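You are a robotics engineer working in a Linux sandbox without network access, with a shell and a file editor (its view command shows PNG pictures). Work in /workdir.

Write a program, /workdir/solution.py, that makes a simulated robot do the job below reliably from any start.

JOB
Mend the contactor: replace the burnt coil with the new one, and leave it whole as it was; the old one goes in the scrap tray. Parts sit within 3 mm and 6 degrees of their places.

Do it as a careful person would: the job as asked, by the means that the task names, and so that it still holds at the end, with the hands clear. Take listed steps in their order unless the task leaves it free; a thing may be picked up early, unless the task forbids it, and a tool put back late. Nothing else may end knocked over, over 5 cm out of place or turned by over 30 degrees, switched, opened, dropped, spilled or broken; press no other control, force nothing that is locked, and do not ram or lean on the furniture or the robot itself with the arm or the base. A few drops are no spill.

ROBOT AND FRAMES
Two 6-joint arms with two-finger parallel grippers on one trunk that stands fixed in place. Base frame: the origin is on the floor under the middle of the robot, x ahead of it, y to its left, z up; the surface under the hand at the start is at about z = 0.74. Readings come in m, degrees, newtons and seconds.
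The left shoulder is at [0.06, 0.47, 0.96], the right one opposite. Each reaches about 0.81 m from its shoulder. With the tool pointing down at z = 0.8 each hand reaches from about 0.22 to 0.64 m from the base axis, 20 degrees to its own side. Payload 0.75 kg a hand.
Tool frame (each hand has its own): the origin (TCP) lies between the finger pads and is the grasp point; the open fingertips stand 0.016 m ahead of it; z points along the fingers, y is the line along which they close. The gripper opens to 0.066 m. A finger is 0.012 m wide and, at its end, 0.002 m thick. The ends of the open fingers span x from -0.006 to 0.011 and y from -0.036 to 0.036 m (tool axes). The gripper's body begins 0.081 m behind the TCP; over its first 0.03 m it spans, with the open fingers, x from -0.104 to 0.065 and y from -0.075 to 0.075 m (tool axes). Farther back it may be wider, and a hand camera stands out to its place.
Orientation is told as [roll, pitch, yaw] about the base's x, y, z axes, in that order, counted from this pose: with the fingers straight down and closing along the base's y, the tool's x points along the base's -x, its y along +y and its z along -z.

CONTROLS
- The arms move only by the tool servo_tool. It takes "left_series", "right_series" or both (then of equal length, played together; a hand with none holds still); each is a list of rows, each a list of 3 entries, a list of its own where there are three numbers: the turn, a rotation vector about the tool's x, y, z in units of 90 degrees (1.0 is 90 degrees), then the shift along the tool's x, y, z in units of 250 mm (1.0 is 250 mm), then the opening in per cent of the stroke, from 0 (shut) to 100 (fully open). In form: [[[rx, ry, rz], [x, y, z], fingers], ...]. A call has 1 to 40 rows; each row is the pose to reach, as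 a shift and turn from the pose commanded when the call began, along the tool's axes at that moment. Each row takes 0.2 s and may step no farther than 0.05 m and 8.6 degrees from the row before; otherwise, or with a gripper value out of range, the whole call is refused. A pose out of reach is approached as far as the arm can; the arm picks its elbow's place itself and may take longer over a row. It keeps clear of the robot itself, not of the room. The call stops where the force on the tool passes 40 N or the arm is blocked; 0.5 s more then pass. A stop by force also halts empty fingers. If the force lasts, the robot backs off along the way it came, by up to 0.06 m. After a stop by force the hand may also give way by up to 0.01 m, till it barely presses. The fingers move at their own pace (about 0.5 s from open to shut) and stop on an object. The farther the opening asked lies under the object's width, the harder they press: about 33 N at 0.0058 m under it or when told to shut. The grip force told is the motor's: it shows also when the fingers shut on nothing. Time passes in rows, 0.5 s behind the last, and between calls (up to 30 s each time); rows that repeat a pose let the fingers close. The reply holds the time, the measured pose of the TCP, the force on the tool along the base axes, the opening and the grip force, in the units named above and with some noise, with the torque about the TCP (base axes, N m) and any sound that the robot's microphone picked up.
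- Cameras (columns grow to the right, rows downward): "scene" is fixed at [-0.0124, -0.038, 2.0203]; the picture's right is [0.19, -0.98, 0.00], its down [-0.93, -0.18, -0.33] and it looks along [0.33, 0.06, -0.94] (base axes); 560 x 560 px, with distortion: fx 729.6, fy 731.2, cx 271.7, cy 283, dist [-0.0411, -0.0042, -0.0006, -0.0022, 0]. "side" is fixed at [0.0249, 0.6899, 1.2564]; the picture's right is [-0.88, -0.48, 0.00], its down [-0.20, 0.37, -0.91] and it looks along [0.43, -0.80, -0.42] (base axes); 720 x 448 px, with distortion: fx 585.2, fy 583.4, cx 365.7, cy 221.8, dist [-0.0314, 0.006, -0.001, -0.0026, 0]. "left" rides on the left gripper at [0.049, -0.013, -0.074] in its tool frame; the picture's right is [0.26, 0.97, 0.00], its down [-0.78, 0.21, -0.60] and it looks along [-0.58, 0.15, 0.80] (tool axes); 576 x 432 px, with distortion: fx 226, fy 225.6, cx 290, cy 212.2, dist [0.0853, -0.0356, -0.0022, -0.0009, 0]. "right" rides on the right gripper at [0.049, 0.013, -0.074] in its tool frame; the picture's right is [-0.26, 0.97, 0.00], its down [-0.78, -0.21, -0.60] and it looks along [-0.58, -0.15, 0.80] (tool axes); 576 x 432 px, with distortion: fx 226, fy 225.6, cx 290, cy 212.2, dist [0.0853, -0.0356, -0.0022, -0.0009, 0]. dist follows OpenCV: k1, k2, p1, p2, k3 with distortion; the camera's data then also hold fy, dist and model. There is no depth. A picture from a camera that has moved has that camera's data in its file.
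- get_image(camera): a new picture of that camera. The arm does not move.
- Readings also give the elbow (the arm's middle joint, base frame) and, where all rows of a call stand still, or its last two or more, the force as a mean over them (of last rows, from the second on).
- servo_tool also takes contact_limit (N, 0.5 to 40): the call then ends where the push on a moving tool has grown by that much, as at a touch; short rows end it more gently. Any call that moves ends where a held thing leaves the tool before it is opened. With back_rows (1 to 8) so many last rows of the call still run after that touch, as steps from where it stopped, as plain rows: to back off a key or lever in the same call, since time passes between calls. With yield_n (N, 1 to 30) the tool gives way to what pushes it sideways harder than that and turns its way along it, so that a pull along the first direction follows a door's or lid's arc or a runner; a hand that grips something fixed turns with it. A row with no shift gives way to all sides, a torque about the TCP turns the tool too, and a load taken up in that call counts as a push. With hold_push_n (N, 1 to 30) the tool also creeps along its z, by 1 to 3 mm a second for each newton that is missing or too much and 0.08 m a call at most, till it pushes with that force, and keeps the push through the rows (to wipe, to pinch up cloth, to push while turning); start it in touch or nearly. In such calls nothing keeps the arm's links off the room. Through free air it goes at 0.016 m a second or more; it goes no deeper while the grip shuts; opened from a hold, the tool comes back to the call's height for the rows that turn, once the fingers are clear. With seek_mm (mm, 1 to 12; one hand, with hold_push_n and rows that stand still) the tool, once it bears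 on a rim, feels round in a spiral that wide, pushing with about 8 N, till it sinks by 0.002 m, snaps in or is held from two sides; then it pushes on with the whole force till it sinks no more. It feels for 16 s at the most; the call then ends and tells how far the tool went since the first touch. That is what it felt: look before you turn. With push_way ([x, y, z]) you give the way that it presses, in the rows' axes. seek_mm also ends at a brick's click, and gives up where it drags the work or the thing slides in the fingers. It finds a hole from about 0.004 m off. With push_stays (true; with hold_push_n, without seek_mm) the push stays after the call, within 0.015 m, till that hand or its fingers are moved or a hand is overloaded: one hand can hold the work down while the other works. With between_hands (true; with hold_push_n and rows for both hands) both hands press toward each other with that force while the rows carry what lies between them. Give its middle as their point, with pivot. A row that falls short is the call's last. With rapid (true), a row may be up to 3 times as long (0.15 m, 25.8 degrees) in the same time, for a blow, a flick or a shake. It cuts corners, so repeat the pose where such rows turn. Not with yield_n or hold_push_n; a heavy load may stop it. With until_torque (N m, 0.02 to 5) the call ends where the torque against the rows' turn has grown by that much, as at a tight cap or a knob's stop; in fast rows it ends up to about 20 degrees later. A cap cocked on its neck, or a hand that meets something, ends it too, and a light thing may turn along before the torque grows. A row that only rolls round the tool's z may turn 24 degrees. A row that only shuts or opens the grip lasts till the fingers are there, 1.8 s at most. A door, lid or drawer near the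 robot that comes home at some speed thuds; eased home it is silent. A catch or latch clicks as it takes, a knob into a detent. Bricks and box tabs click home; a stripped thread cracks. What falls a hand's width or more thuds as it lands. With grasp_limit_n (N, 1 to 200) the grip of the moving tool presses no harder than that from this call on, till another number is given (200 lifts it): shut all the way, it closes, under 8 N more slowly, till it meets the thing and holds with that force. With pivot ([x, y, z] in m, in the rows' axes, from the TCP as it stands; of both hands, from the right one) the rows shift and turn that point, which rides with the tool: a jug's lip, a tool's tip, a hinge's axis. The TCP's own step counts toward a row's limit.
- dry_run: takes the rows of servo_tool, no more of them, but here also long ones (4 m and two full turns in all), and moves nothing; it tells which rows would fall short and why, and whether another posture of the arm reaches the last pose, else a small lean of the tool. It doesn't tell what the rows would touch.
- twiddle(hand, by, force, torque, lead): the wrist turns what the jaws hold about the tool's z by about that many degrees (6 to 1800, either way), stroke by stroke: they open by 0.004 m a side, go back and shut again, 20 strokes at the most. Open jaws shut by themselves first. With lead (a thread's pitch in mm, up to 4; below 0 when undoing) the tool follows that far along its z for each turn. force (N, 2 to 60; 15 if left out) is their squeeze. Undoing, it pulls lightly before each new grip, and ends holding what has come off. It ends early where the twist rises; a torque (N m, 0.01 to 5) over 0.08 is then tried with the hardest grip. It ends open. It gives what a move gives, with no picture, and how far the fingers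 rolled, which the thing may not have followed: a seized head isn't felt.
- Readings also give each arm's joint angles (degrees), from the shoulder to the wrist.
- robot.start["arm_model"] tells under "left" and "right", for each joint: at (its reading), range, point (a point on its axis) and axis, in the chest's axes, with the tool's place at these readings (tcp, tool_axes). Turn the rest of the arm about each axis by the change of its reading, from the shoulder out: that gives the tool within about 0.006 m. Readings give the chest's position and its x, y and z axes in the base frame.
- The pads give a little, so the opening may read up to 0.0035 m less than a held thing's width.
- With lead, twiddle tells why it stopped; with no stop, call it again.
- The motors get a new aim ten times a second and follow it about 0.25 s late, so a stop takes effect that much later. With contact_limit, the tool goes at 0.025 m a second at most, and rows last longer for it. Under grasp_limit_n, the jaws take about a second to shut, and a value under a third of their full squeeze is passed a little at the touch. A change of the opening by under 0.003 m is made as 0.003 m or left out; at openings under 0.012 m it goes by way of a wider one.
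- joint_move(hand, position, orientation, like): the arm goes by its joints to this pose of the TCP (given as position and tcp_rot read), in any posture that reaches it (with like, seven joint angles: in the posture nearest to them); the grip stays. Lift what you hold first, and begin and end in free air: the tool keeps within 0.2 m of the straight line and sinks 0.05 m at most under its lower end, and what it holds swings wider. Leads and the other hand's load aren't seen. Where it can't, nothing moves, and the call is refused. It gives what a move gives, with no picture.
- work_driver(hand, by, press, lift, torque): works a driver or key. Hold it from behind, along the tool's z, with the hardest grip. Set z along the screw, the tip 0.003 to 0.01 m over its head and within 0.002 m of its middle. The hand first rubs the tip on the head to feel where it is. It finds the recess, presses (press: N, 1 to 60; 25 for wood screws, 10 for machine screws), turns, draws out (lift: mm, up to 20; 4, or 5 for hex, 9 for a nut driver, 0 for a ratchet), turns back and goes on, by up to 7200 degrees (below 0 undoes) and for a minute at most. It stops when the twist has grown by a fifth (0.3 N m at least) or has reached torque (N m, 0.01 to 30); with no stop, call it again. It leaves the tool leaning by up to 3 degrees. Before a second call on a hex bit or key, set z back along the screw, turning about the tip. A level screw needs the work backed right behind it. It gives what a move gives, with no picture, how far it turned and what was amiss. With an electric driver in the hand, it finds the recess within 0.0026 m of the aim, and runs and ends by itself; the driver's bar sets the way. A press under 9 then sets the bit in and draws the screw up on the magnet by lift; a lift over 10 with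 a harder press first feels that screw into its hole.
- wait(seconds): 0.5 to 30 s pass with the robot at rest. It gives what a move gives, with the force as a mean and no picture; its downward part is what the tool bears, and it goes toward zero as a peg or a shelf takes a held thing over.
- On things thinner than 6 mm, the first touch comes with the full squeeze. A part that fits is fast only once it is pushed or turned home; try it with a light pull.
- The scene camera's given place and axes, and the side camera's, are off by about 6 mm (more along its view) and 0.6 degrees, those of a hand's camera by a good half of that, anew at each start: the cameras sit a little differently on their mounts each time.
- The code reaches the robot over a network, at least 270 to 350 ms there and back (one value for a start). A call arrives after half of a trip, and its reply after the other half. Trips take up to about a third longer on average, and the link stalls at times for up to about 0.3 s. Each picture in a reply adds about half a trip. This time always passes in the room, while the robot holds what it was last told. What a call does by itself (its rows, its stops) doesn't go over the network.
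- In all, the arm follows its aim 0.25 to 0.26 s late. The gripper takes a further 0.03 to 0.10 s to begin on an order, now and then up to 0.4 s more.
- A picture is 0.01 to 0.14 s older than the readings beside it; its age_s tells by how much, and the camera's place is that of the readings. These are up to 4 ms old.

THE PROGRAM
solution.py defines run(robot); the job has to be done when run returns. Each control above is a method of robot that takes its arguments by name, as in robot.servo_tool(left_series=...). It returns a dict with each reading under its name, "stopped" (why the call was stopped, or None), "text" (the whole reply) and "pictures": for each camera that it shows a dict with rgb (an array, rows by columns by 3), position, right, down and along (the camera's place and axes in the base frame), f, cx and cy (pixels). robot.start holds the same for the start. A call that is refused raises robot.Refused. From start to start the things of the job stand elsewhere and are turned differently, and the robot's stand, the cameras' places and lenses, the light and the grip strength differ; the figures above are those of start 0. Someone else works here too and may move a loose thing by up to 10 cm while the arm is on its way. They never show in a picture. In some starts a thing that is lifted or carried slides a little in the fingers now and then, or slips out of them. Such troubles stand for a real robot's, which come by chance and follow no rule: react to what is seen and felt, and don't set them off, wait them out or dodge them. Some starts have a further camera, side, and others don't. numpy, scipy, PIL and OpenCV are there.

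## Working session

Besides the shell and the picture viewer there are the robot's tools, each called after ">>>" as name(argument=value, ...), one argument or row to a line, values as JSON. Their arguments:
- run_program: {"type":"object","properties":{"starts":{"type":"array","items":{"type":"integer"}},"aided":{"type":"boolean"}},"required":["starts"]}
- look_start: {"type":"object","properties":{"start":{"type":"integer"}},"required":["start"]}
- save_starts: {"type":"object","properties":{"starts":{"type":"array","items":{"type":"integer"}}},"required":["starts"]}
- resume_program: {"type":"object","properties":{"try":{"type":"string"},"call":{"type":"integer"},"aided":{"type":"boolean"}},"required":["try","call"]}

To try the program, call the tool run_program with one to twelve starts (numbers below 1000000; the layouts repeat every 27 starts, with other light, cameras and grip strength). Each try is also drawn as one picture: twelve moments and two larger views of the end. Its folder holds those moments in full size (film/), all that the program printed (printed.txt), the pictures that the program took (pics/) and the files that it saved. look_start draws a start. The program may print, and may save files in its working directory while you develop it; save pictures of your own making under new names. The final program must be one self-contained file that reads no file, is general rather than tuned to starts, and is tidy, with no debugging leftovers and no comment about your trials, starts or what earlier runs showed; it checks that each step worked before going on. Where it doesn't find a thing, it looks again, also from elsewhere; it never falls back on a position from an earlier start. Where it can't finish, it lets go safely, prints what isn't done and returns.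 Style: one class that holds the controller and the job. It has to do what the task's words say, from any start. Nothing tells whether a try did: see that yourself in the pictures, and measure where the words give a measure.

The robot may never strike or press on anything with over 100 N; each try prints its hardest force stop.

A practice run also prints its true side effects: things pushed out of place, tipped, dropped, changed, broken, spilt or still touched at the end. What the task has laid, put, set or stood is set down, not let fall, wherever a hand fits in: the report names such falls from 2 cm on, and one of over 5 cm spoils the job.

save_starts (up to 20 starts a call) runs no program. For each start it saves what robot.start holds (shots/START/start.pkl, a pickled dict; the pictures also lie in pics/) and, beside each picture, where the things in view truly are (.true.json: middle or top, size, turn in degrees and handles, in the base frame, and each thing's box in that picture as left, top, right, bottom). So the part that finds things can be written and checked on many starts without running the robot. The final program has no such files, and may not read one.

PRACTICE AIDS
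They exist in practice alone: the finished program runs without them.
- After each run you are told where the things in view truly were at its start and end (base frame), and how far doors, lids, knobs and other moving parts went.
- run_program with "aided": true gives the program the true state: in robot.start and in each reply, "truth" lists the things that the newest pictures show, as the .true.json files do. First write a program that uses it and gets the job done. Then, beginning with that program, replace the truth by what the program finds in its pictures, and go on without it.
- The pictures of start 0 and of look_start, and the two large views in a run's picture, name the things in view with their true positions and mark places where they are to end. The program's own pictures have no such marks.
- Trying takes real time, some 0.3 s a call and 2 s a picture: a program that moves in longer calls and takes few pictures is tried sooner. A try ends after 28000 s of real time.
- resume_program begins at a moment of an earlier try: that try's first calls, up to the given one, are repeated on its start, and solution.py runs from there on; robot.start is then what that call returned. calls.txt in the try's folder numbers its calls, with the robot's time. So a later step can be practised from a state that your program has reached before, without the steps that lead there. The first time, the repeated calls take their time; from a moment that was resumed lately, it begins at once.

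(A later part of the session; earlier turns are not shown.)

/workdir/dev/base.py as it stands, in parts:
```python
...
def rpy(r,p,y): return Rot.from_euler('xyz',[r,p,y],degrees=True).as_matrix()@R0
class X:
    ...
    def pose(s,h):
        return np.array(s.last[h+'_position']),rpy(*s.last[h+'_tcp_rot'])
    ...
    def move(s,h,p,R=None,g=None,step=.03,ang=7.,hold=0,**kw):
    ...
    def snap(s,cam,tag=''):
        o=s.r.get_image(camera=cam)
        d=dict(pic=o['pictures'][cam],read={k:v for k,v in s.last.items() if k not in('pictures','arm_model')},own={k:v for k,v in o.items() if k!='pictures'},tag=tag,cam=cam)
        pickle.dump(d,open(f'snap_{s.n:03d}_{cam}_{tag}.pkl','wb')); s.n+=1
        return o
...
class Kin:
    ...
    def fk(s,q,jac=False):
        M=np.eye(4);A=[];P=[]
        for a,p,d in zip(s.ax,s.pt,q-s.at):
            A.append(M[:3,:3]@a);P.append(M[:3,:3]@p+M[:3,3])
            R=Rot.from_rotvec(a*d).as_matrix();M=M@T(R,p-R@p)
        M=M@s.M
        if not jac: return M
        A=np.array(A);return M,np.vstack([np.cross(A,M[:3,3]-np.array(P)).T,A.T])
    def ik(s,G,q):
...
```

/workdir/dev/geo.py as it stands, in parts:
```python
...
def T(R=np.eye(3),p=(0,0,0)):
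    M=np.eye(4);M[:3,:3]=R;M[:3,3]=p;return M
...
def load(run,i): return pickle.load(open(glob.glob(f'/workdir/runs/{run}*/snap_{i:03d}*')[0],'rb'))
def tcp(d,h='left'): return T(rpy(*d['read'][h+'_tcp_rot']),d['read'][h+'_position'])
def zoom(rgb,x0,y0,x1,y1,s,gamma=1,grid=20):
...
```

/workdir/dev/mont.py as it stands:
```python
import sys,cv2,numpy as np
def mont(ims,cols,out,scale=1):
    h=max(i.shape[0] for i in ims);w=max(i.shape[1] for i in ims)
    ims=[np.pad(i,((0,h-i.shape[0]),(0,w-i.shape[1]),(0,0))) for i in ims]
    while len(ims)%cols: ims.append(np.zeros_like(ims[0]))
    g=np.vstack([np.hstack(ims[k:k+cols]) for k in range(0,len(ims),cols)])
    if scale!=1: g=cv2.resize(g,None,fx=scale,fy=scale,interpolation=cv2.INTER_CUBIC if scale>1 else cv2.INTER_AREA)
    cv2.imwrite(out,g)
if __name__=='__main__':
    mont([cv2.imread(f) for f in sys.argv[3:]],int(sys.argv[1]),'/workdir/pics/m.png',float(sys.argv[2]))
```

View /workdir/pics/m.png

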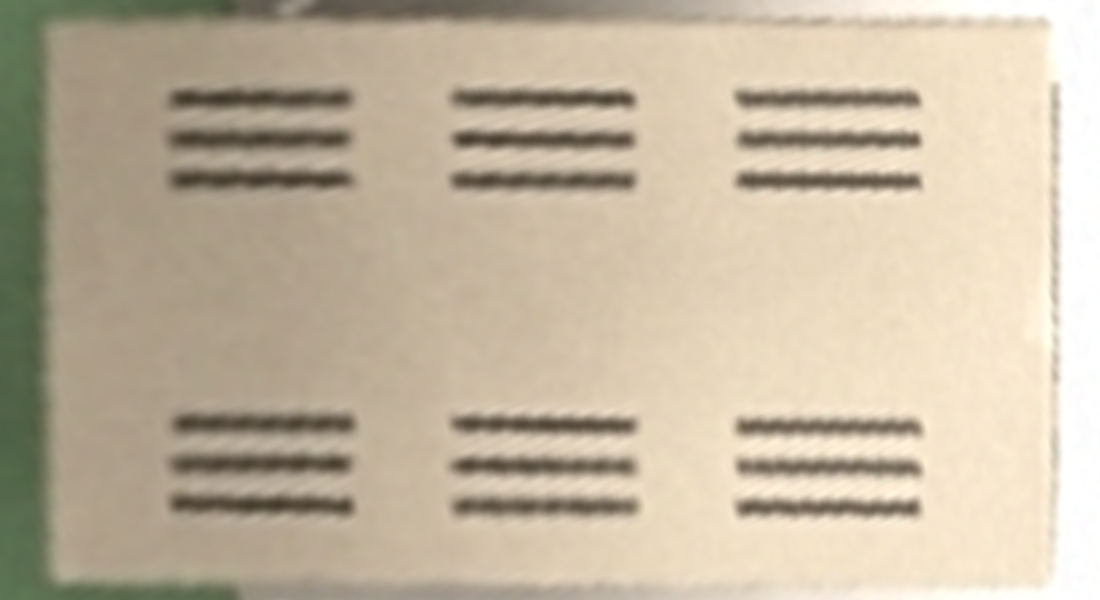

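```bash
cd /workdir/dev && cat > fit0.py <<'EOF'
def inv(M): return T(M[:3,:3].T,-M[:3,:3].T@M[:3,3])
def ap(M,P): return np.asarray(P,float)@M[:3,:3].T+M[:3,3]
def ex(v): return T(Rot.from_rotvec(v[:3]).as_matrix(),v[3:6])
def lg(M): return np.r_[Rot.from_matrix(M[:3,:3]).as_rotvec(),M[:3,3]]
def campose(p):
    R=np.array([p['right'],p['down'],p['along']],float).T
    u,_,vt=np.linalg.svd(R); return T(u@vt,p['position'])
def proj(p,Pc):
    Pc=np.asarray(Pc,float);z=np.maximum(Pc[...,2],1e-4);x=Pc[...,0]/z;y=Pc[...,1]/z
    k1,k2,p1,p2,k3=p['dist'];r=np.minimum(x*x+y*y,3.0);s=1+r*(k1+r*(k2+r*k3))
    return np.stack([p['f']*(x*s+2*p1*x*y+p2*(r+2*x*x))+p['cx'],p['fy']*(y*s+p1*(r+2*y*y)+2*p2*x*y)+p['cy']],-1)
def samples(boxes,marks=(),ds=2.):
    B=np.array(boxes,float).reshape(-1,3,2);P=[];D=[]
    def inside(Q): return ((Q[:,None]>B[None,:,:,0])&(Q[:,None]<B[None,:,:,1])).all(2).any(1)
    for k,b in enumerate(list(B)+list(np.array(marks,float).reshape(-1,3,2))):
        for a in range(3):
            L=b[a,1]-b[a,0]
            if L<2: continue
            n=max(1,int(L/ds));u,v=[i for i in range(3) if i!=a]
            for cu in set(b[u]):
                for cv in set(b[v]):
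                    Q=np.zeros((n,3));Q[:,a]=b[a,0]+(np.arange(n)+.5)*L/n;Q[:,u]=cu;Q[:,v]=cv
                    if k<len(B):
                        cnt=sum(inside(Q+.05*(i*np.eye(3)[u]+j*np.eye(3)[v])).astype(int) for i in(-1,1) for j in(-1,1))
                        Q=Q[cnt%2==1]
                    P.append(Q);D.append(np.tile(np.eye(3)[a],(len(Q),1)))
    return dict(P=np.vstack(P)/1000,D=np.vstack(D),B=B/1000)
def hidden(P,eye,B):
    d=P-eye;d=np.where(np.abs(d)<1e-9,1e-9,d)
    t0=(B[None,:,:,0]+5e-5-eye)/d[:,None];t1=(B[None,:,:,1]-5e-5-eye)/d[:,None]
    a=np.minimum(t0,t1).max(2);b=np.maximum(t0,t1).min(2)
    return ((a<b)&(a<1)&(b>0)).any(1)
def grads(rgb):
    g=cv2.GaussianBlur(np.sqrt(rgb.astype(np.float32)+8),(0,0),.7)
    return cv2.Sobel(g,-1,1,0,scale=1/8),cv2.Sobel(g,-1,0,1,scale=1/8)
def vis(p,C,m):
    P=m['P'];ok=~hidden(P,C[:3,3],m['B']);Pc=ap(inv(C),P);uv=proj(p,Pc);h,w=p['rgb'].shape[:2]
    ok&=(Pc[:,2]>.01)&(uv>3).all(1)&(uv[:,0]<w-4)&(uv[:,1]<h-4)
    t=proj(p,ap(inv(C),P+m['D']*1e-4))-uv;t/=np.linalg.norm(t,axis=1)[:,None]+1e-12
    return P[ok],uv[ok],np.c_[-t[ok,1],t[ok,0]]
def resp(G,uv,n):
    x=uv[...,0].astype(np.float32);y=uv[...,1].astype(np.float32)
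    return np.linalg.norm(cv2.remap(G[0],x,y,cv2.INTER_LINEAR)*n[:,None,:1]+cv2.remap(G[1],x,y,cv2.INTER_LINEAR)*n[:,None,1:],axis=-1)
def fit(p,C0,m,search=24,radii=(6,4,3,2,2,1.5,1.5),G=None):
    G=G or grads(p['rgb']);best=None
    cands=[]
    if search:
      for yaw in (-3,0,3):
       for dz in (-.006,0,.006):
        C=T(Rot.from_euler('z',yaw,degrees=True).as_matrix(),(0,0,dz))@C0
        P,uv,n=vis(p,C,m);k=slice(None,None,3);P,uv,n=P[k],uv[k],n[k]
        s=np.arange(-search,search+.1,1.5);S=np.stack(np.meshgrid(s,s),-1).reshape(-1,2)
        sc=np.minimum(resp(G,uv[:,None]+S[None],n),.6).mean(0)
        cands.append((sc.max(),C,P,uv+S[sc.argmax()]))
      cands.sort(key=lambda c:-c[0])
    else: cands=[(0,C0,None,None)]
    for _,C,P,uv in cands[:4]:
        if P is not None:
            for i in range(3):
                u0=proj(p,ap(inv(C),P));J=np.stack([(proj(p,ap(inv(C@ex(e*1e-5)),P))-u0).ravel()/1e-5 for e in np.eye(6)],1)
                C=C@ex(np.linalg.solve(J.T@J+np.diag([1e4]*3+[1e6]*3),J.T@(uv-u0).ravel()))
        for r in radii:
            P,uv,n=vis(p,C,m);s=np.arange(-r-1,r+1.01,.25)
            g=resp(G,uv[:,None]+s[None,:,None]*n[:,None],n)
            pk=(g[:,1:-1]>=g[:,:-2])&(g[:,1:-1]>g[:,2:])
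            sc=np.minimum(g[:,1:-1],1)**.5*pk*np.exp(-.5*(s[1:-1]/r*1.5)**2)
            j=sc.argmax(1)+1;d=s[j];w0=np.clip((g[np.arange(len(j)),j]-.08)/.3,0,1)*(sc.max(1)>0)
            J=np.stack([((proj(p,ap(inv(C@ex(e*1e-5)),P))-uv)*n).sum(1)/1e-5 for e in np.eye(6)],1)
            v=np.zeros(6);L=np.diag([1/.04**2]*3+[1/.008**2]*3)*4;e0=lg(inv(C0)@C)
            for it in range(6):
                w=w0/(1+((d-J@v)/(r/4))**2)
                v=np.linalg.solve((J.T*w)@J+L,(J.T*w)@d-L@e0)
            C=C@ex(v)
        q=(w0*(np.abs(d-J@v)<.8)).mean()
        if best is None or q>best[0]: best=(q,C)
    return best[1],best[0]
PLATE=[[-50,50,-70,70,0,4]];LABEL=[[-43.5,-32.5,-20,20,4,4]]
SLOTS=[[x-.75,x+.75,y-9,y+9,85,85] for x in(-20,-16,-12,12,16,20) for y in(-28,0,28)]
WHOLE=samples(PLATE+[[-28,28,-50,50,55,85],[-28,28,-50,-42,4,55],[-28,28,42,50,4,55],[-28,28,-50,50,4,12]],LABEL+SLOTS)
OPEN=samples(PLATE+[[-28,28,-50,-42,4,55],[-28,28,42,50,4,55],[-28,28,-50,50,4,12]],LABEL)
def draw(p,C,m,s=2,gamma=1,col=(0,255,255),im=None):
    if im is None:
        im=cv2.resize(((p['rgb'][...,::-1]/255.)**gamma*255).astype(np.uint8),None,fx=s,fy=s,interpolation=cv2.INTER_CUBIC)
    for u in vis(p,C,m)[1]: cv2.circle(im,tuple(np.round(((u+.5)*s-.5)*16).astype(int)),12,col,-1,cv2.LINE_AA,4)
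    return im
EOF
cat > t4.py <<'EOF'
from geo import *
exec(open('fit0.py').read())
from mont import mont
np.set_printoptions(suppress=True,precision=1,linewidth=150)
ims=[]
for i in (1,2,4,5,7,8):
    d=load('003',i);p=d['pic'];W=T(p=[.45,.095,.74]);C0=inv(W)@campose(p)
    C,q=fit(p,C0,WHOLE);t=inv(W)@tcp(d);tt=C@inv(C0)@t
    print(i,round(q,2),np.degrees(lg(C@inv(C0))[:3]),(tt-t)[:3,3]*1000, np.degrees(lg(inv(t)@tt)[:3]))
    ims.append(draw(p,C,WHOLE)[0:620,360:800])
mont(ims,3,'/workdir/pics/m.png')
EOF
time python3 t4.py
```

```text
1 0.97 [-0.3 -2.7  1.3] [ 0.7 -7.1  2.1] [-2.7 -0.3 -1.3]
2 0.94 [-0.4 -2.3  1.1] [ 1.1 -6.8  1.7] [-2.3 -0.4 -1.1]
4 0.95 [-0.2 -2.2  1.1] [-0.5 -5.7  2.3] [ 2.2  0.2 -1.1]
5 0.97 [-0.6 -2.3  1.1] [-0.5 -4.6  1.6] [ 2.4  0.6 -1.1]
7 0.77 [-0.6 -1.   0.8] [ 3.2 -4.9  4.2] [ 0.6 -1.  -0.8]
8 0.69 [-0.8 -1.6  0.7] [ 0.3 -5.3  2. ] [ 0.8 -1.6 -0.7]
real	0m2.719s
user	0m2.442s
sys	0m0.436s
```

View /workdir/pics/m.png

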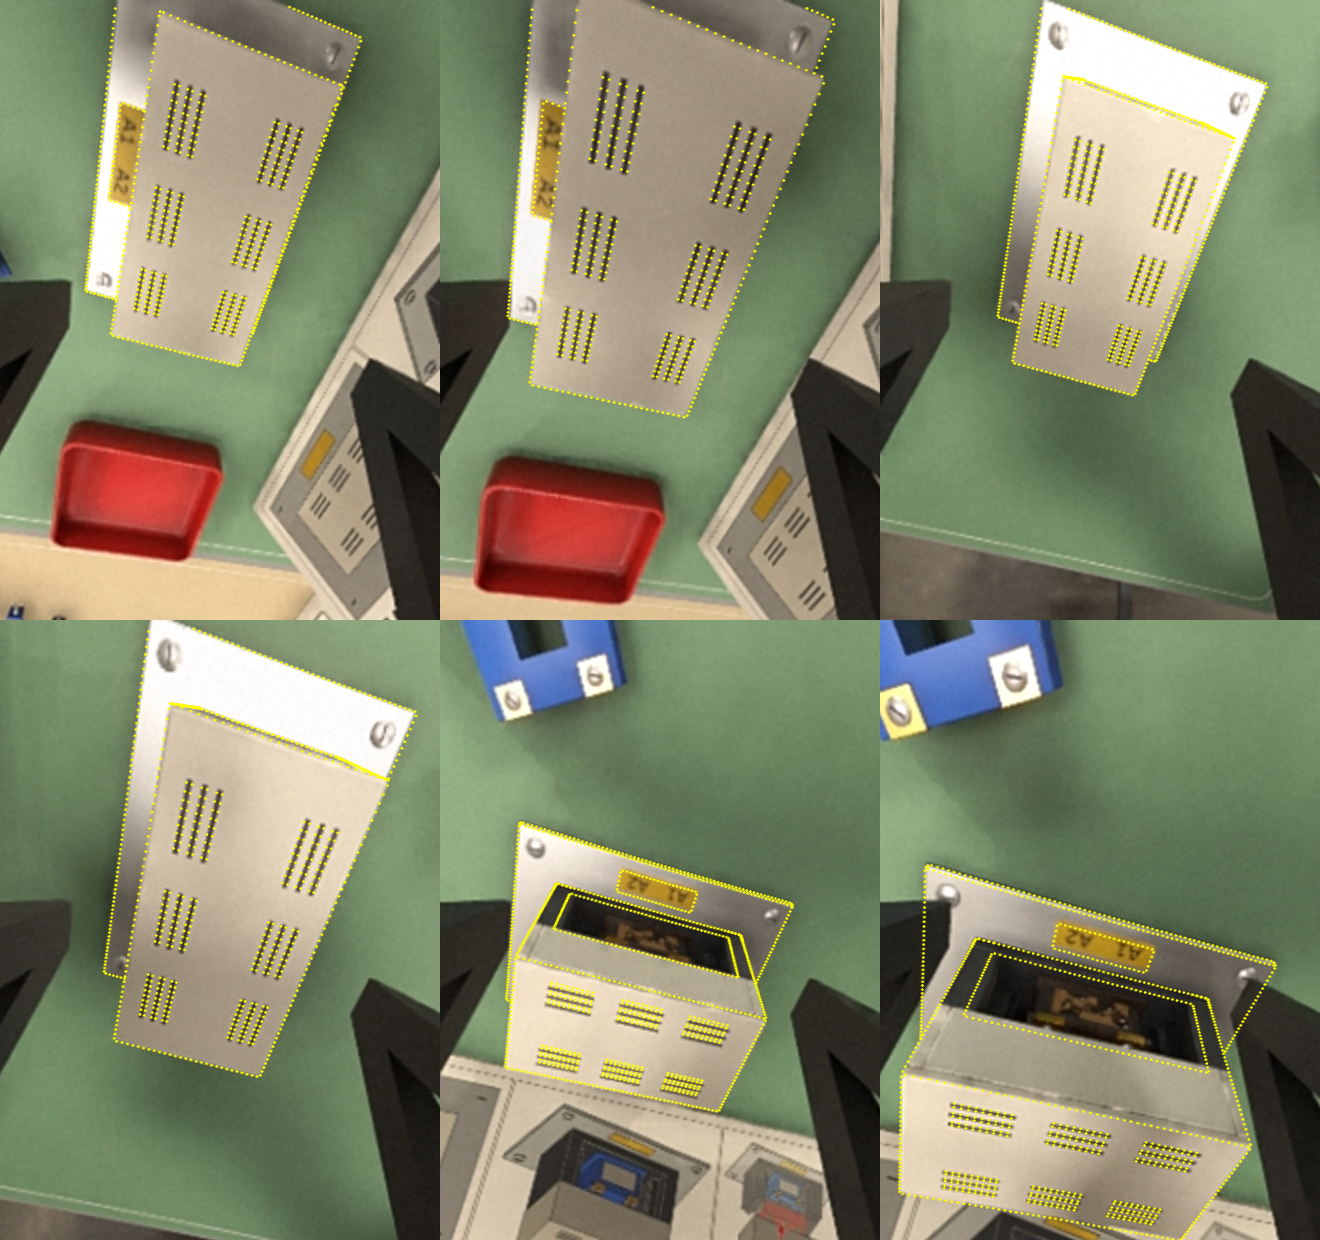

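```bash
cd /workdir && cat > dev/ctl0.py <<'EOF'
class Y(X):
    def __init__(s,robot):
        X.__init__(s,robot);s.K={h:Kin(robot.start,h) for h in s.cmd}
        s.band={h:np.radians([[-.14,-.45,-.85,-.4,-.1,-.25],[.17,2.0,.25,.1,.6,.3]]) for h in s.cmd}
        s.E=np.eye(4)
    def show(s,h,t): pass
    def qs(s,h): return np.radians(s.last[h+'_joint angles'])[s.K[h].u]
    def rd(s,h):
        p,R=s.pose(h);return T(R,p)
    def go(s,h,G,n=1,tol=.0007,quiet=False,**kw):
        K=s.K[h];G=np.linalg.inv(s.E)@G if h=='left' else G
        for i in range(n):
            qr=K.ik(s.rd(h),s.qs(h));qc=K.ik(T(s.cmd[h][1],s.cmd[h][0]),qr);qt=K.ik(G,qr);d=qt-qr
            lo,hi=s.band[h];dz=np.radians([.04,.06,.1,.1,.1,.3])
            off=np.where(d>dz,lo,np.where(d<-dz,hi,qt-qc))
            M=K.fk(qt-off);s.move(h,M[:3,3],M[:3,:3],**kw)
            q2=K.ik(s.rd(h),s.qs(h));df=q2-(qt-off);mv=q2-qr
            for j in range(6):
                if d[j]>dz[j] and (mv[j]>.002 or df[j]<lo[j]): lo[j]+=.6*(df[j]-lo[j])
                if d[j]<-dz[j] and (mv[j]<-.002 or df[j]>hi[j]): hi[j]+=.6*(df[j]-hi[j])
            e=s.rd(h)[:3,3]-G[:3,3]
            if not quiet: print('  go',s.last['time'],np.round(G[:3,3],3),'err',np.round(e*1000,1),'dq',np.round(np.degrees(q2-qt),2),'diff',np.round(np.degrees(df),2),s.last['stopped'])
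            if np.abs(e).max()<tol: break
    def fing(s,h,g,**kw):
        s.move(h,*s.cmd[h],g=g,hold=2,**kw);print('fing',g,s.last[h+'_grip_width'],s.last[h+'_gripper_force'],s.last['stopped'])
    def fix(s,W,m,tag,search=24):
        o=s.snap('left',tag);p=o['pictures']['left'];Cr=campose(p)
        C,q=fit(p,inv(W)@s.E@Cr,m,search);s.E=W@C@inv(Cr);t=s.rd('left')
        print('fix',tag,round(q,2),np.round(np.degrees(lg(s.E)[:3]),1),np.round((s.E@t-t)[:3,3]*1000,1),'tcp',np.round((inv(W)@s.E@t)[:3,3]*1000,1))
        return o
EOF
cat dev/base.py dev/fit0.py dev/ctl0.py > solution.py && cat >> solution.py <<'EOF'
def run(robot):
    x=Y(robot);np.set_printoptions(suppress=True,linewidth=200,precision=3)
    Tr={t['name']:t for t in robot.start['truth'] if 'centre' in t}
    c=np.array(Tr['arc cover']['centre']);c[2]=.74;W=T(p=c)
    def at(dx,dy,z,yaw=-90,r=0,pi=0): return T(rpy(r,pi,yaw),c+[dx,dy,z])
    x.move('right',[0.30,-0.30,1.0],rpy(0,0,0))
    L='left'
    x.go(L,at(-.01,.01,.17));x.fix(W,WHOLE,'hover')
    x.go(L,at(0,0,.125),3);x.fix(W,WHOLE,'hover')
    x.go(L,at(0,0,.105),3);x.fix(W,WHOLE,'hover',0)
    x.go(L,at(0,0,.077),3,step=.01);x.snap(L,'pre')
    x.fing(L,0);x.snap(L,'grip')
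    x.go(L,at(0,0,.15),step=.01);x.snap(L,'lift');x.snap('side','lift')
    x.go(L,at(-.07,.2,.15))
    x.go(L,at(-.07,.2,.045),2);x.snap(L,'down')
    x.go(L,at(-.07,.2,.022),1,step=.005);x.snap(L,'down')
    x.fing(L,100)
    x.go(L,at(-.07,.2,.15));x.snap(L,'coverdown')
    for k,(dx,dy,z,yaw) in enumerate([(0,.03,.13,-90),(0,0,.105,-90),(-.03,0,.11,-45),(-.04,0,.105,0),(-.07,0,.06,0),(-.02,0,.11,45),(0,-.01,.11,90),(0,.03,.13,0)]):
        x.go(L,at(dx,dy,z,yaw),quiet=True);o=x.snap(L,'open1')
    for t in o['truth']:
        if 'plug' not in t['name']: print(t)
    x.go(L,at(0,0,.13))
EOF
```

```text
(no output)
```

>>> run_program(
  starts=[4],
  aided=true,
)

```text
start 4: the program ran to its end; ended at 60 s after 44 calls; force stops 0; side effects: none; picture: runs/005_start4/film.png
truly, at the start (base frame, m): new coil middle [0.329, 0.031, 0.755], turned 119.0 degrees; arc cover middle [0.45, 0.095, 0.809], turned -90.0 degrees; burnt coil middle [0.45, 0.095, 0.767], turned -90.0 degrees; scrap tray top [0.455, -0.12, 0.744], turned -90.0 degrees; scrap tray middle [0.455, -0.12, 0.755], turned -90.0 degrees; brown plug middle [0.335, -0.321, 0.746], turned -90.0 degrees; blue plug middle [0.375, -0.321, 0.746], turned -90.0 degrees; green plug middle [0.295, -0.333, 0.746], turned -90.0 degrees; leaflet middle [0.654, 0.085, 0.873], turned -92.0 degrees; black plug middle [0.415, -0.333, 0.746], turned -90.0 degrees; grey plug middle [0.255, -0.345, 0.746], turned -90.0 degrees
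truly, at the end (base frame, m): new coil middle [0.329, 0.031, 0.755], turned 119.0 degrees; iron armature middle [0.45, 0.095, 0.794], turned -90.0 degrees; contact carrier middle [0.45, 0.095, 0.803], turned -90.0 degrees; arc cover middle [0.378, 0.298, 0.757], turned -90.0 degrees; burnt coil middle [0.45, 0.095, 0.767], turned -90.0 degrees; scrap tray top [0.455, -0.12, 0.744], turned -90.0 degrees; leaflet middle [0.654, 0.085, 0.873], turned -92.0 degrees; scrap tray middle [0.455, -0.12, 0.755], turned -90.0 degrees; green plug middle [0.295, -0.333, 0.746], turned -90.0 degrees; brown plug middle [0.335, -0.321, 0.746], turned -90.0 degrees; grey plug middle [0.255, -0.345, 0.746], turned -90.0 degrees; blue plug middle [0.375, -0.321, 0.746], turned -90.0 degrees; black plug middle [0.415, -0.333, 0.746], turned -90.0 degrees
2 [0.448 0.102 0.816] err [-0.7  0.2  1.9] dq [ 0.02 -0.35  0.29  0.04 -0.01  0.  ] diff [ 0.17 -0.63 -0.49 -0.33  0.31  0.18] None
  go 15.2 [0.448 0.102 0.816] err [-0.4  0.2 -1.6] dq [-0.    0.21 -0.07  0.02  0.08 -0.  ] diff [ 0.16 -0.28 -0.09 -0.35  0.39  0.17] None
  go 16.7 [0.448 0.102 0.816] err [ 1.1 -0.5  0.9] dq [-0.11  0.03 -0.23  0.2   0.01 -0.18] diff [ 0.04  2.29 -0.25 -0.18  0.33 -0.01] None
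fing 0 0.055 33.2 None
  go 21.7 [0.451 0.102 0.889] err [-0.5  0.3 -0.6] dq [-0.03 -0.21  0.51  0.1  -0.42 -0.45] diff [ 0.14  2.07  0.45 -0.35 -0.27 -0.18] None
  go 25.1 [0.385 0.303 0.892] err [-0.1 -1.4  6.3] dq [ 0.01 -1.    0.03  0.38  0.13 -0.37] diff [ 0.16  1.15 -0.58  0.34  0.44 -0.05] None
  go 26.9 [0.38  0.303 0.787] err [0.1 0.6 2.7] dq [-0.04 -0.57  0.27 -0.12 -0.02 -0.15] diff [-0.16 -0.93 -0.32  0.2   0.37 -0.08] None
  go 27.9 [0.38  0.303 0.787] err [-0.5 -1.6  0.2] dq [ 0.06 -0.04  0.02  0.55 -0.07 -0.26] diff [-0.08 -0.74  0.27  0.17  0.31 -0.19] None
  go 30.4 [0.379 0.303 0.764] err [ 0.7 -1.   1.8] dq [ 0.06 -0.26 -0.04  0.08  0.03 -0.3 ] diff [-0.01 -0.99 -0.47  0.27  0.41 -0.32] None
fing 100 0.066 0.0 None
  go 34.9 [0.385 0.303 0.892] err [-0.6 -0.2  0.9] dq [ 0.05 -0.37  0.33  0.03 -0.33  0.23] diff [ 0.21  1.18  0.59  0.27 -0.43  0.03] None
{'name': 'new coil', 'centre': [0.329, 0.031, 0.755], 'size': [0.046, 0.048, 0.03], 'yaw': 119.0, 'tilt': 0, 'foot_top_z': [0.74, 0.77]}
{'name': 'iron armature', 'centre': [0.45, 0.095, 0.794], 'size': [0.076, 0.02, 0.016], 'yaw': -90.0, 'tilt': 0, 'foot_top_z': [0.786, 0.802]}
{'name': 'contact carrier', 'centre': [0.45, 0.095, 0.803], 'size': [0.063, 0.032, 0.02], 'yaw': -90.0, 'tilt': 0, 'foot_top_z': [0.793, 0.813]}
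{'name': 'arc cover', 'centre': [0.378, 0.298, 0.757], 'size': [0.1, 0.056, 0.033], 'yaw': -90.0, 'tilt': 0, 'foot_top_z': [0.74, 0.773]}
{'name': 'burnt coil', 'centre': [0.45, 0.095, 0.767], 'size': [0.046, 0.048, 0.03], 'yaw': -90.0, 'tilt': 0, 'foot_top_z': [0.752, 0.782]}
{'name': 'scrap tray', 'top': [0.455, -0.12, 0.744], 'size': [0.1, 0.1], 'yaw': -90.0}
{'name': 'leaflet', 'centre': [0.654, 0.085, 0.873], 'size': [0.42, 0.193, 0.265], 'yaw': -92.0, 'tilt': 0, 'foot_top_z': [0.74, 1.005]}
{'name': 'scrap tray', 'centre': [0.455, -0.12, 0.755], 'size': [0.11, 0.11, 0.03], 'yaw': -90.0, 'tilt': 0, 'foot_top_z': [0.74, 0.77]}
  go 59.7 [0.45  0.102 0.869] err [-0.1 -0.3 -0.1] dq [ 0.15  0.27 -0.48 -0.33  0.47  0.54] diff [ 0.03 -0.17 -0.23 -0.39  0.35  0.7 ] None
```

```bash
cd /workdir && head -16 runs/005*/printed.txt; cat > dev/snaps.py <<'EOF'
import sys
sys.path.insert(0,'/workdir/dev')
from geo import *
from mont import mont
run=sys.argv[1];cols=int(sys.argv[2]);s=float(sys.argv[3]);g=float(sys.argv[4]);box=eval(sys.argv[5]);ims=[]
for i in eval(sys.argv[6]):
    d=load(run,i);im=zoom(d['pic']['rgb'],*box,s,g,0);cv2.putText(im,f"{i} {d['tag']}",(5,20),0,.6,(0,255,255),2);ims.append(im)
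mont(ims,cols,'/workdir/pics/m.png')
EOF
python3 dev/snaps.py 005 4 1.2 0.7 "(130,0,460,330)" "[3,4,5,8]+list(range(10,18))"
```

```text
  go 5.8 [0.44  0.105 0.91 ] err [ 1.3 -0.2 -0.7] dq [ 0.05 -0.13  0.37 -0.35 -0.74  0.21] diff [-0.09 -0.58  0.62 -0.35 -0.14  0.51] None
fix hover 0.89 [ 0.  -2.5  1.2] [ 1.2 -7.5  1.9] tcp [ -7.5   2.3 171.2]
  go 7.9 [0.447 0.102 0.863] err [-0.3  0.4  0.5] dq [-0.02  0.06 -0.2   0.03  0.4  -0.28] diff [ 0.15 -0.47  0.27 -0.37  0.56  0.14] None
fix hover 0.94 [-0.  -2.5  1.1] [ 1.1 -6.6  1.3] tcp [ -2.5   1.2 124.6]
  go 9.7 [0.448 0.102 0.844] err [-1.4  0.8 -1.5] dq [-0.04 -0.17  0.63  0.23 -0.36  0.08] diff [ 0.1  -0.67 -0.22 -0.17  0.03 -0.17] None
  go 10.7 [0.448 0.102 0.844] err [ 0.7  0.1 -2. ] dq [ 0.02  0.54 -0.62 -0.22  0.42  0.4 ] diff [-0.09 -0.06 -0.26 -0.12  0.32  0.15] None
  go 11.7 [0.448 0.102 0.844] err [ 0.  -1.2 -1.6] dq [ 0.09  0.44 -0.51 -0.    0.22  0.11] diff [-0.02  2.44 -0.99 -0.38  0.4   0.36] None
fix hover 0.92 [ 0.  -2.4  1.1] [ 1.1 -6.6  1.1] tcp [ -0.8  -1.3 103.1]
  go 14.2 [0.448 0.102 0.816] err [-0.7  0.2  1.9] dq [ 0.02 -0.35  0.29  0.04 -0.01  0.  ] diff [ 0.17 -0.63 -0.49 -0.33  0.31  0.18] None
  go 15.2 [0.448 0.102 0.816] err [-0.4  0.2 -1.6] dq [-0.    0.21 -0.07  0.02  0.08 -0.  ] diff [ 0.16 -0.28 -0.09 -0.35  0.39  0.17] None
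  go 16.7 [0.448 0.102 0.816] err [ 1.1 -0.5  0.9] dq [-0.11  0.03 -0.23  0.2   0.01 -0.18] diff [ 0.04  2.29 -0.25 -0.18  0.33 -0.01] None
fing 0 0.055 33.2 None
  go 21.7 [0.451 0.102 0.889] err [-0.5  0.3 -0.6] dq [-0.03 -0.21  0.51  0.1  -0.42 -0.45] diff [ 0.14  2.07  0.45 -0.35 -0.27 -0.18] None
  go 25.1 [0.385 0.303 0.892] err [-0.1 -1.4  6.3] dq [ 0.01 -1.    0.03  0.38  0.13 -0.37] diff [ 0.16  1.15 -0.58  0.34  0.44 -0.05] None
  go 26.9 [0.38  0.303 0.787] err [0.1 0.6 2.7] dq [-0.04 -0.57  0.27 -0.12 -0.02 -0.15] diff [-0.16 -0.93 -0.32  0.2   0.37 -0.08] None
  go 27.9 [0.38  0.303 0.787] err [-0.5 -1.6  0.2] dq [ 0.06 -0.04  0.02  0.55 -0.07 -0.26] diff [-0.08 -0.74  0.27  0.17  0.31 -0.19] None
```

View /workdir/pics/m.png

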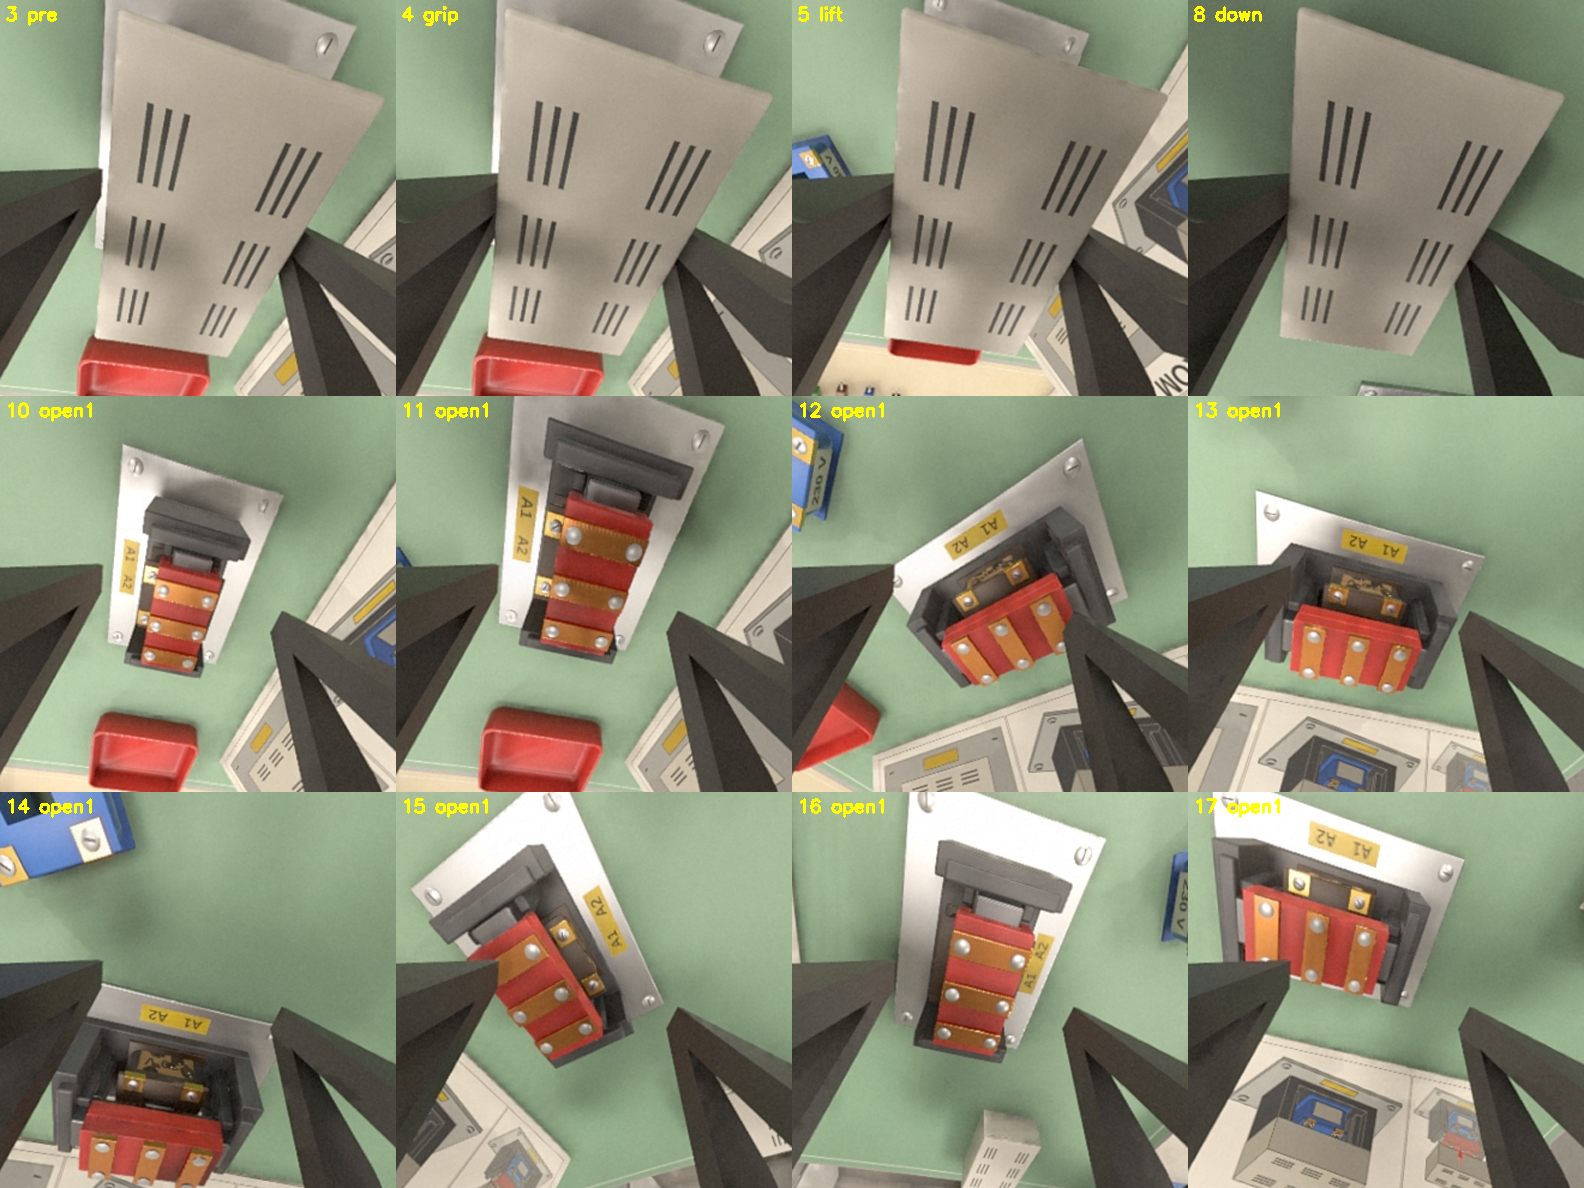

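```bash
cd /workdir && cat dev/base.py dev/fit0.py dev/ctl0.py > solution.py && cat >> solution.py <<'EOF'
def run(robot):
    x=Y(robot);np.set_printoptions(suppress=True,linewidth=200,precision=3)
    Tr={t['name']:t for t in robot.start['truth'] if 'centre' in t}
    c=np.array(Tr['arc cover']['centre']);c[2]=.74;W=T(p=c)
    def at(dx,dy,z,yaw=-90,r=0,pi=0): return T(rpy(r,pi,yaw),c+[dx,dy,z])
    def tr(o):
        for t in o['truth']:
            if 'plug' not in t['name'] and 'tray' not in t['name'] and 'leaf' not in t['name']: print('   T',t['name'],t['centre'],t['yaw'],t['tilt'],t['foot_top_z'])
    x.move('right',[0.30,-0.30,1.0],rpy(0,0,0))
    L='left'
    def go(*a,**k): x.go(L,*a,quiet=True,**k)
    views=[(0,.03,.13,-90),(0,0,.10,-90),(0,.03,.085,-90),(-.03,0,.10,-45),(-.03,0,.095,0),(-.06,0,.06,0),(-.02,0,.10,45),(0,-.01,.10,90),(0,.0,.13,0)]
    for name,zg,foot,spot,m in (('cover',.077,.052,(-.05,.2),WHOLE),('carrier',.072,.053,(-.15,.2),OPEN),('armature',.064,.046,(.03,.15),OPEN),('coil',.036,.012,(-.13,.08),OPEN)):
        go(at(-.01,.01,.17));x.fix(W,m,'hover')
        go(at(0,0,.11),2);x.fix(W,m,'hover',0)
        go(at(0,0,zg),2,step=.01);x.snap(L,name+'pre')
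        x.fing(L,0);x.snap(L,name+'grip')
        go(at(0,0,zg+.02),step=.01);x.snap(L,name+'lift')
        go(at(0,0,.15),step=.01);x.snap(L,name+'lift')
        go(at(*spot,.15));z=zg-foot
        go(at(*spot,z+.02),2);x.snap(L,name+'down')
        go(at(*spot,z-.004),1,step=.005);x.snap(L,name+'down')
        x.fing(L,100);x.snap(L,name+'rel')
        go(at(*spot,.06));tr(x.snap(L,name+'off'))
        if name!='cover':
            for dx,dy,z,yaw in ((0,.04,.05,-90),(-.03,0,.05,-20),(0,0,.05,40)):
                go(at(spot[0]+dx,spot[1]+dy,z,yaw));x.snap(L,name+'off')
        go(at(*spot,.15))
        if name!='cover':
            for k,(dx,dy,z,yaw) in enumerate(views):
                go(at(dx,dy,z,yaw));o=x.snap(L,'no'+name)
            go(at(0,0,.15,0))
    go(at(-.121,-.064,.15,29));
    for z,yaw,d in ((.06,29,0),(.04,29,.04),(.05,-30,.03),(.05,-90,.03),(.06,100,.03)):
        G=at(-.121,-.064,z,yaw)@T(p=(d,0,0));go(G);x.snap(L,'new')
    go(at(-.1,.1,.2,0));x.snap('scene','end');x.snap('side','end')
EOF
```

```text
(no output)
```

>>> run_program(
  starts=[4],
  aided=true,
)

```text
start 4: the program ran to its end; ended at 255 s after 190 calls; force stops 3, the hardest at 40 N; side effects: none; picture: runs/006_start4/film.png
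truly, at the start (base frame, m): new coil middle [0.329, 0.031, 0.755], turned 119.0 degrees; arc cover middle [0.45, 0.095, 0.809], turned -90.0 degrees; burnt coil middle [0.45, 0.095, 0.767], turned -90.0 degrees; scrap tray top [0.455, -0.12, 0.744], turned -90.0 degrees; scrap tray middle [0.455, -0.12, 0.755], turned -90.0 degrees; brown plug middle [0.335, -0.321, 0.746], turned -90.0 degrees; blue plug middle [0.375, -0.321, 0.746], turned -90.0 degrees; green plug middle [0.295, -0.333, 0.746], turned -90.0 degrees; leaflet middle [0.654, 0.085, 0.873], turned -92.0 degrees; black plug middle [0.415, -0.333, 0.746], turned -90.0 degrees; grey plug middle [0.255, -0.345, 0.746], turned -90.0 degrees
truly, at the end (base frame, m): new coil middle [0.329, 0.031, 0.755], turned 119.0 degrees; iron armature middle [0.479, 0.245, 0.748], turned -91.0 degrees; contact carrier middle [0.299, 0.298, 0.75], turned -91.0 degrees; arc cover middle [0.4, 0.299, 0.757], turned -91.0 degrees; burnt coil middle [0.319, 0.174, 0.755], turned -90.0 degrees; scrap tray top [0.455, -0.12, 0.744], turned -90.0 degrees; scrap tray middle [0.455, -0.12, 0.755], turned -90.0 degrees; green plug middle [0.295, -0.333, 0.746], turned -90.0 degrees; brown plug middle [0.335, -0.321, 0.746], turned -90.0 degrees; grey plug middle [0.255, -0.345, 0.746], turned -90.0 degrees; blue plug middle [0.375, -0.321, 0.746], turned -90.0 degrees; black plug middle [0.415, -0.333, 0.746], turned -90.0 degrees; leaflet middle [0.654, 0.085, 0.873], turned -92.0 degrees
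fix hover 0.9 [ 0.  -2.5  1.3] [ 0.9 -7.7  2. ] tcp [ -7.6   2.  171.5]
fix hover 0.57 [ 0.2 -1.5  1.2] [ 2.9 -6.9  0.9] tcp [ -1.8   1.7 105.8]
fing 0 0.055 33.0 None
fing 100 0.066 0.1 None
   T new coil [0.329, 0.031, 0.755] 119.0 0 [0.74, 0.77]
   T iron armature [0.45, 0.095, 0.794] -90.0 0 [0.786, 0.802]
   T contact carrier [0.45, 0.095, 0.803] -90.0 0 [0.793, 0.813]
   T arc cover [0.4, 0.299, 0.757] -91.0 0 [0.74, 0.773]
   T burnt coil [0.45, 0.095, 0.767] -90.0 0 [0.752, 0.782]
fix hover 0.78 [ 0.2 -2.6  1.2] [ 0.8 -7.6  3.7] tcp [-11.6  12.3 166.7]
fix hover 0.66 [ 0.  -2.6  1.1] [ 1.  -6.8  2.4] tcp [ -1.8  -0.8 104.9]
fing 0 0.0312 32.8 None
fing 100 0.066 0.0 None
   T new coil [0.329, 0.031, 0.755] 119.0 0 [0.74, 0.77]
   T iron armature [0.45, 0.095, 0.794] -90.0 0 [0.786, 0.802]
   T contact carrier [0.299, 0.298, 0.75] -91.0 0 [0.74, 0.76]
   T arc cover [0.4, 0.299, 0.757] -91.0 0 [0.74, 0.773]
   T burnt coil [0.45, 0.095, 0.767] -90.0 0 [0.752, 0.782]
fix hover 0.79 [ 0.2 -2.9  1.2] [ 0.1 -7.4  3.6] tcp [ -8.8  10.2 170.8]
fix hover 0.69 [ 0.1 -2.6  1.1] [ 0.8 -6.8  2.6] tcp [ -3.4   1.  107.3]
fing 0 0.02 33.0 None
fing 100 0.066 0.1 None
   T new coil [0.329, 0.031, 0.755] 119.0 0 [0.74, 0.77]
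   T iron armature [0.479, 0.245, 0.748] -91.0 0 [0.74, 0.756]
   T arc cover [0.4, 0.299, 0.757] -91.0 0 [0.74, 0.773]
   T burnt coil [0.45, 0.095, 0.767] -90.0 0 [0.752, 0.782]
fix hover 0.81 [ 0.3 -2.9  1.2] [ 0.2 -7.6  3.6] tcp [-11.7  11.6 169.5]
fix hover 0.7 [ 0.1 -2.5  1.2] [ 0.9 -6.7  2.8] tcp [ -0.6   0.6 108. ]
fing 0 0.0558 32.7 stopped in row 1 (left hand): the force on the tool passed its limit at 40 N (the readings are from after the stop); the commanded pose is now the measured one
fing 100 0.0655 0.0 None
   T new coil [0.329, 0.031, 0.755] 119.0 0 [0.74, 0.77]
   T iron armature [0.479, 0.245, 0.748] -91.0 0 [0.74, 0.756]
   T arc cover [0.4, 0.299, 0.757] -91.0 0 [0.74, 0.773]
   T burnt coil [0.319, 0.174, 0.755] -90.0 0 [0.74, 0.77]
```

```bash
cd /workdir; ls runs/006*/ | grep snap | sed 's/snap_//; s/.pkl//; s/left_//' | tr '\n' ' '
```

```text
000_hover 001_hover 002_coverpre 003_covergrip 004_coverlift 005_coverlift 006_coverdown 007_coverdown 008_coverrel 009_coveroff 010_hover 011_hover 012_carrierpre 013_carriergrip 014_carrierlift 015_carrierlift 016_carrierdown 017_carrierdown 018_carrierrel 019_carrieroff 020_carrieroff 021_carrieroff 022_carrieroff 023_nocarrier 024_nocarrier 025_nocarrier 026_nocarrier 027_nocarrier 028_nocarrier 029_nocarrier 030_nocarrier 031_nocarrier 032_hover 033_hover 034_armaturepre 035_armaturegrip 036_armaturelift 037_armaturelift 038_armaturedown 039_armaturedown 040_armaturerel 041_armatureoff 042_armatureoff 043_armatureoff 044_armatureoff 045_noarmature 046_noarmature 047_noarmature 048_noarmature 049_noarmature 050_noarmature 051_noarmature 052_noarmature 053_noarmature 054_hover 055_hover 056_coilpre 057_coilgrip 058_coillift 059_coillift 060_coildown 061_coildown 062_coilrel 063_coiloff 064_coiloff 065_coiloff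 066_coiloff 067_nocoil 068_nocoil 069_nocoil 070_nocoil 071_nocoil 072_nocoil 073_nocoil 074_nocoil 075_nocoil 076_new 077_new 078_new 079_new 080_new 081_scene_end 082_side_end 
```

```bash
cd /workdir && python3 dev/snaps.py 006 4 1.2 0.6 "(130,0,460,330)" "[12,13,15,17,34,35,36,37,56,57,58,59]"; cp pics/m.png pics/m1.png; python3 dev/snaps.py 006 3 1.9 0.55 "(170,0,430,270)" "[24,25,27,46,47,49,68,69,71]"; python3 - <<'EOF'
import sys; sys.path.insert(0,'/workdir/dev')
from geo import *
for i in range(54,62):
    d=load('006',i);r=d['read'];print(i,d['tag'],r['left_position'],r['left_tcp_rot'],r['left_wrist_force'],r['left_moment'],r['left_grip_width'],r['stopped'])
EOF
```

```text
54 hover [0.4381, 0.1142, 0.9059] [-3.5, 0.2, -91.1] [2.9, -3.4, -5.7] [-0.37, -0.23, 0.05] 0.066 None
55 hover [0.4485, 0.1023, 0.8452] [-2.7, -0.4, -91.6] [-18.7, 16.0, -0.4] [-0.35, -0.33, 0.05] 0.066 None
56 coilpre [0.4467, 0.1013, 0.7688] [-2.6, 0.1, -91.2] [17.4, -15.6, -5.6] [0.24, 0.38, 0.0] 0.066 None
57 coilgrip [0.4503, 0.102, 0.7682] [-1.9, -0.3, -91.4] [-0.5, 0.9, -1.5] [0.33, 0.98, -0.08] 0.0558 stopped in row 1 (left hand): the force on the tool passed its limit at 40 N (the readings are from after the stop); the commanded pose is now the measured one
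58 coillift [0.45, 0.1031, 0.7835] [-2.5, 0.5, -91.6] [-1.8, 3.0, -9.1] [-0.37, -0.34, 0.02] 0.0478 None
59 coillift [0.4484, 0.1042, 0.8795] [-3.0, 0.2, -91.4] [-0.4, -0.2, -9.6] [-0.32, -0.31, 0.02] 0.0478 None
60 coildown [0.3185, 0.1855, 0.7809] [-2.7, 0.2, -90.9] [10.9, -10.8, -7.1] [0.31, 0.31, -0.01] 0.0478 None
61 coildown [0.3208, 0.1821, 0.7712] [-1.9, -0.7, -91.1] [-12.9, 15.9, 30.1] [0.04, 0.2, 0.07] 0.0478 None
```

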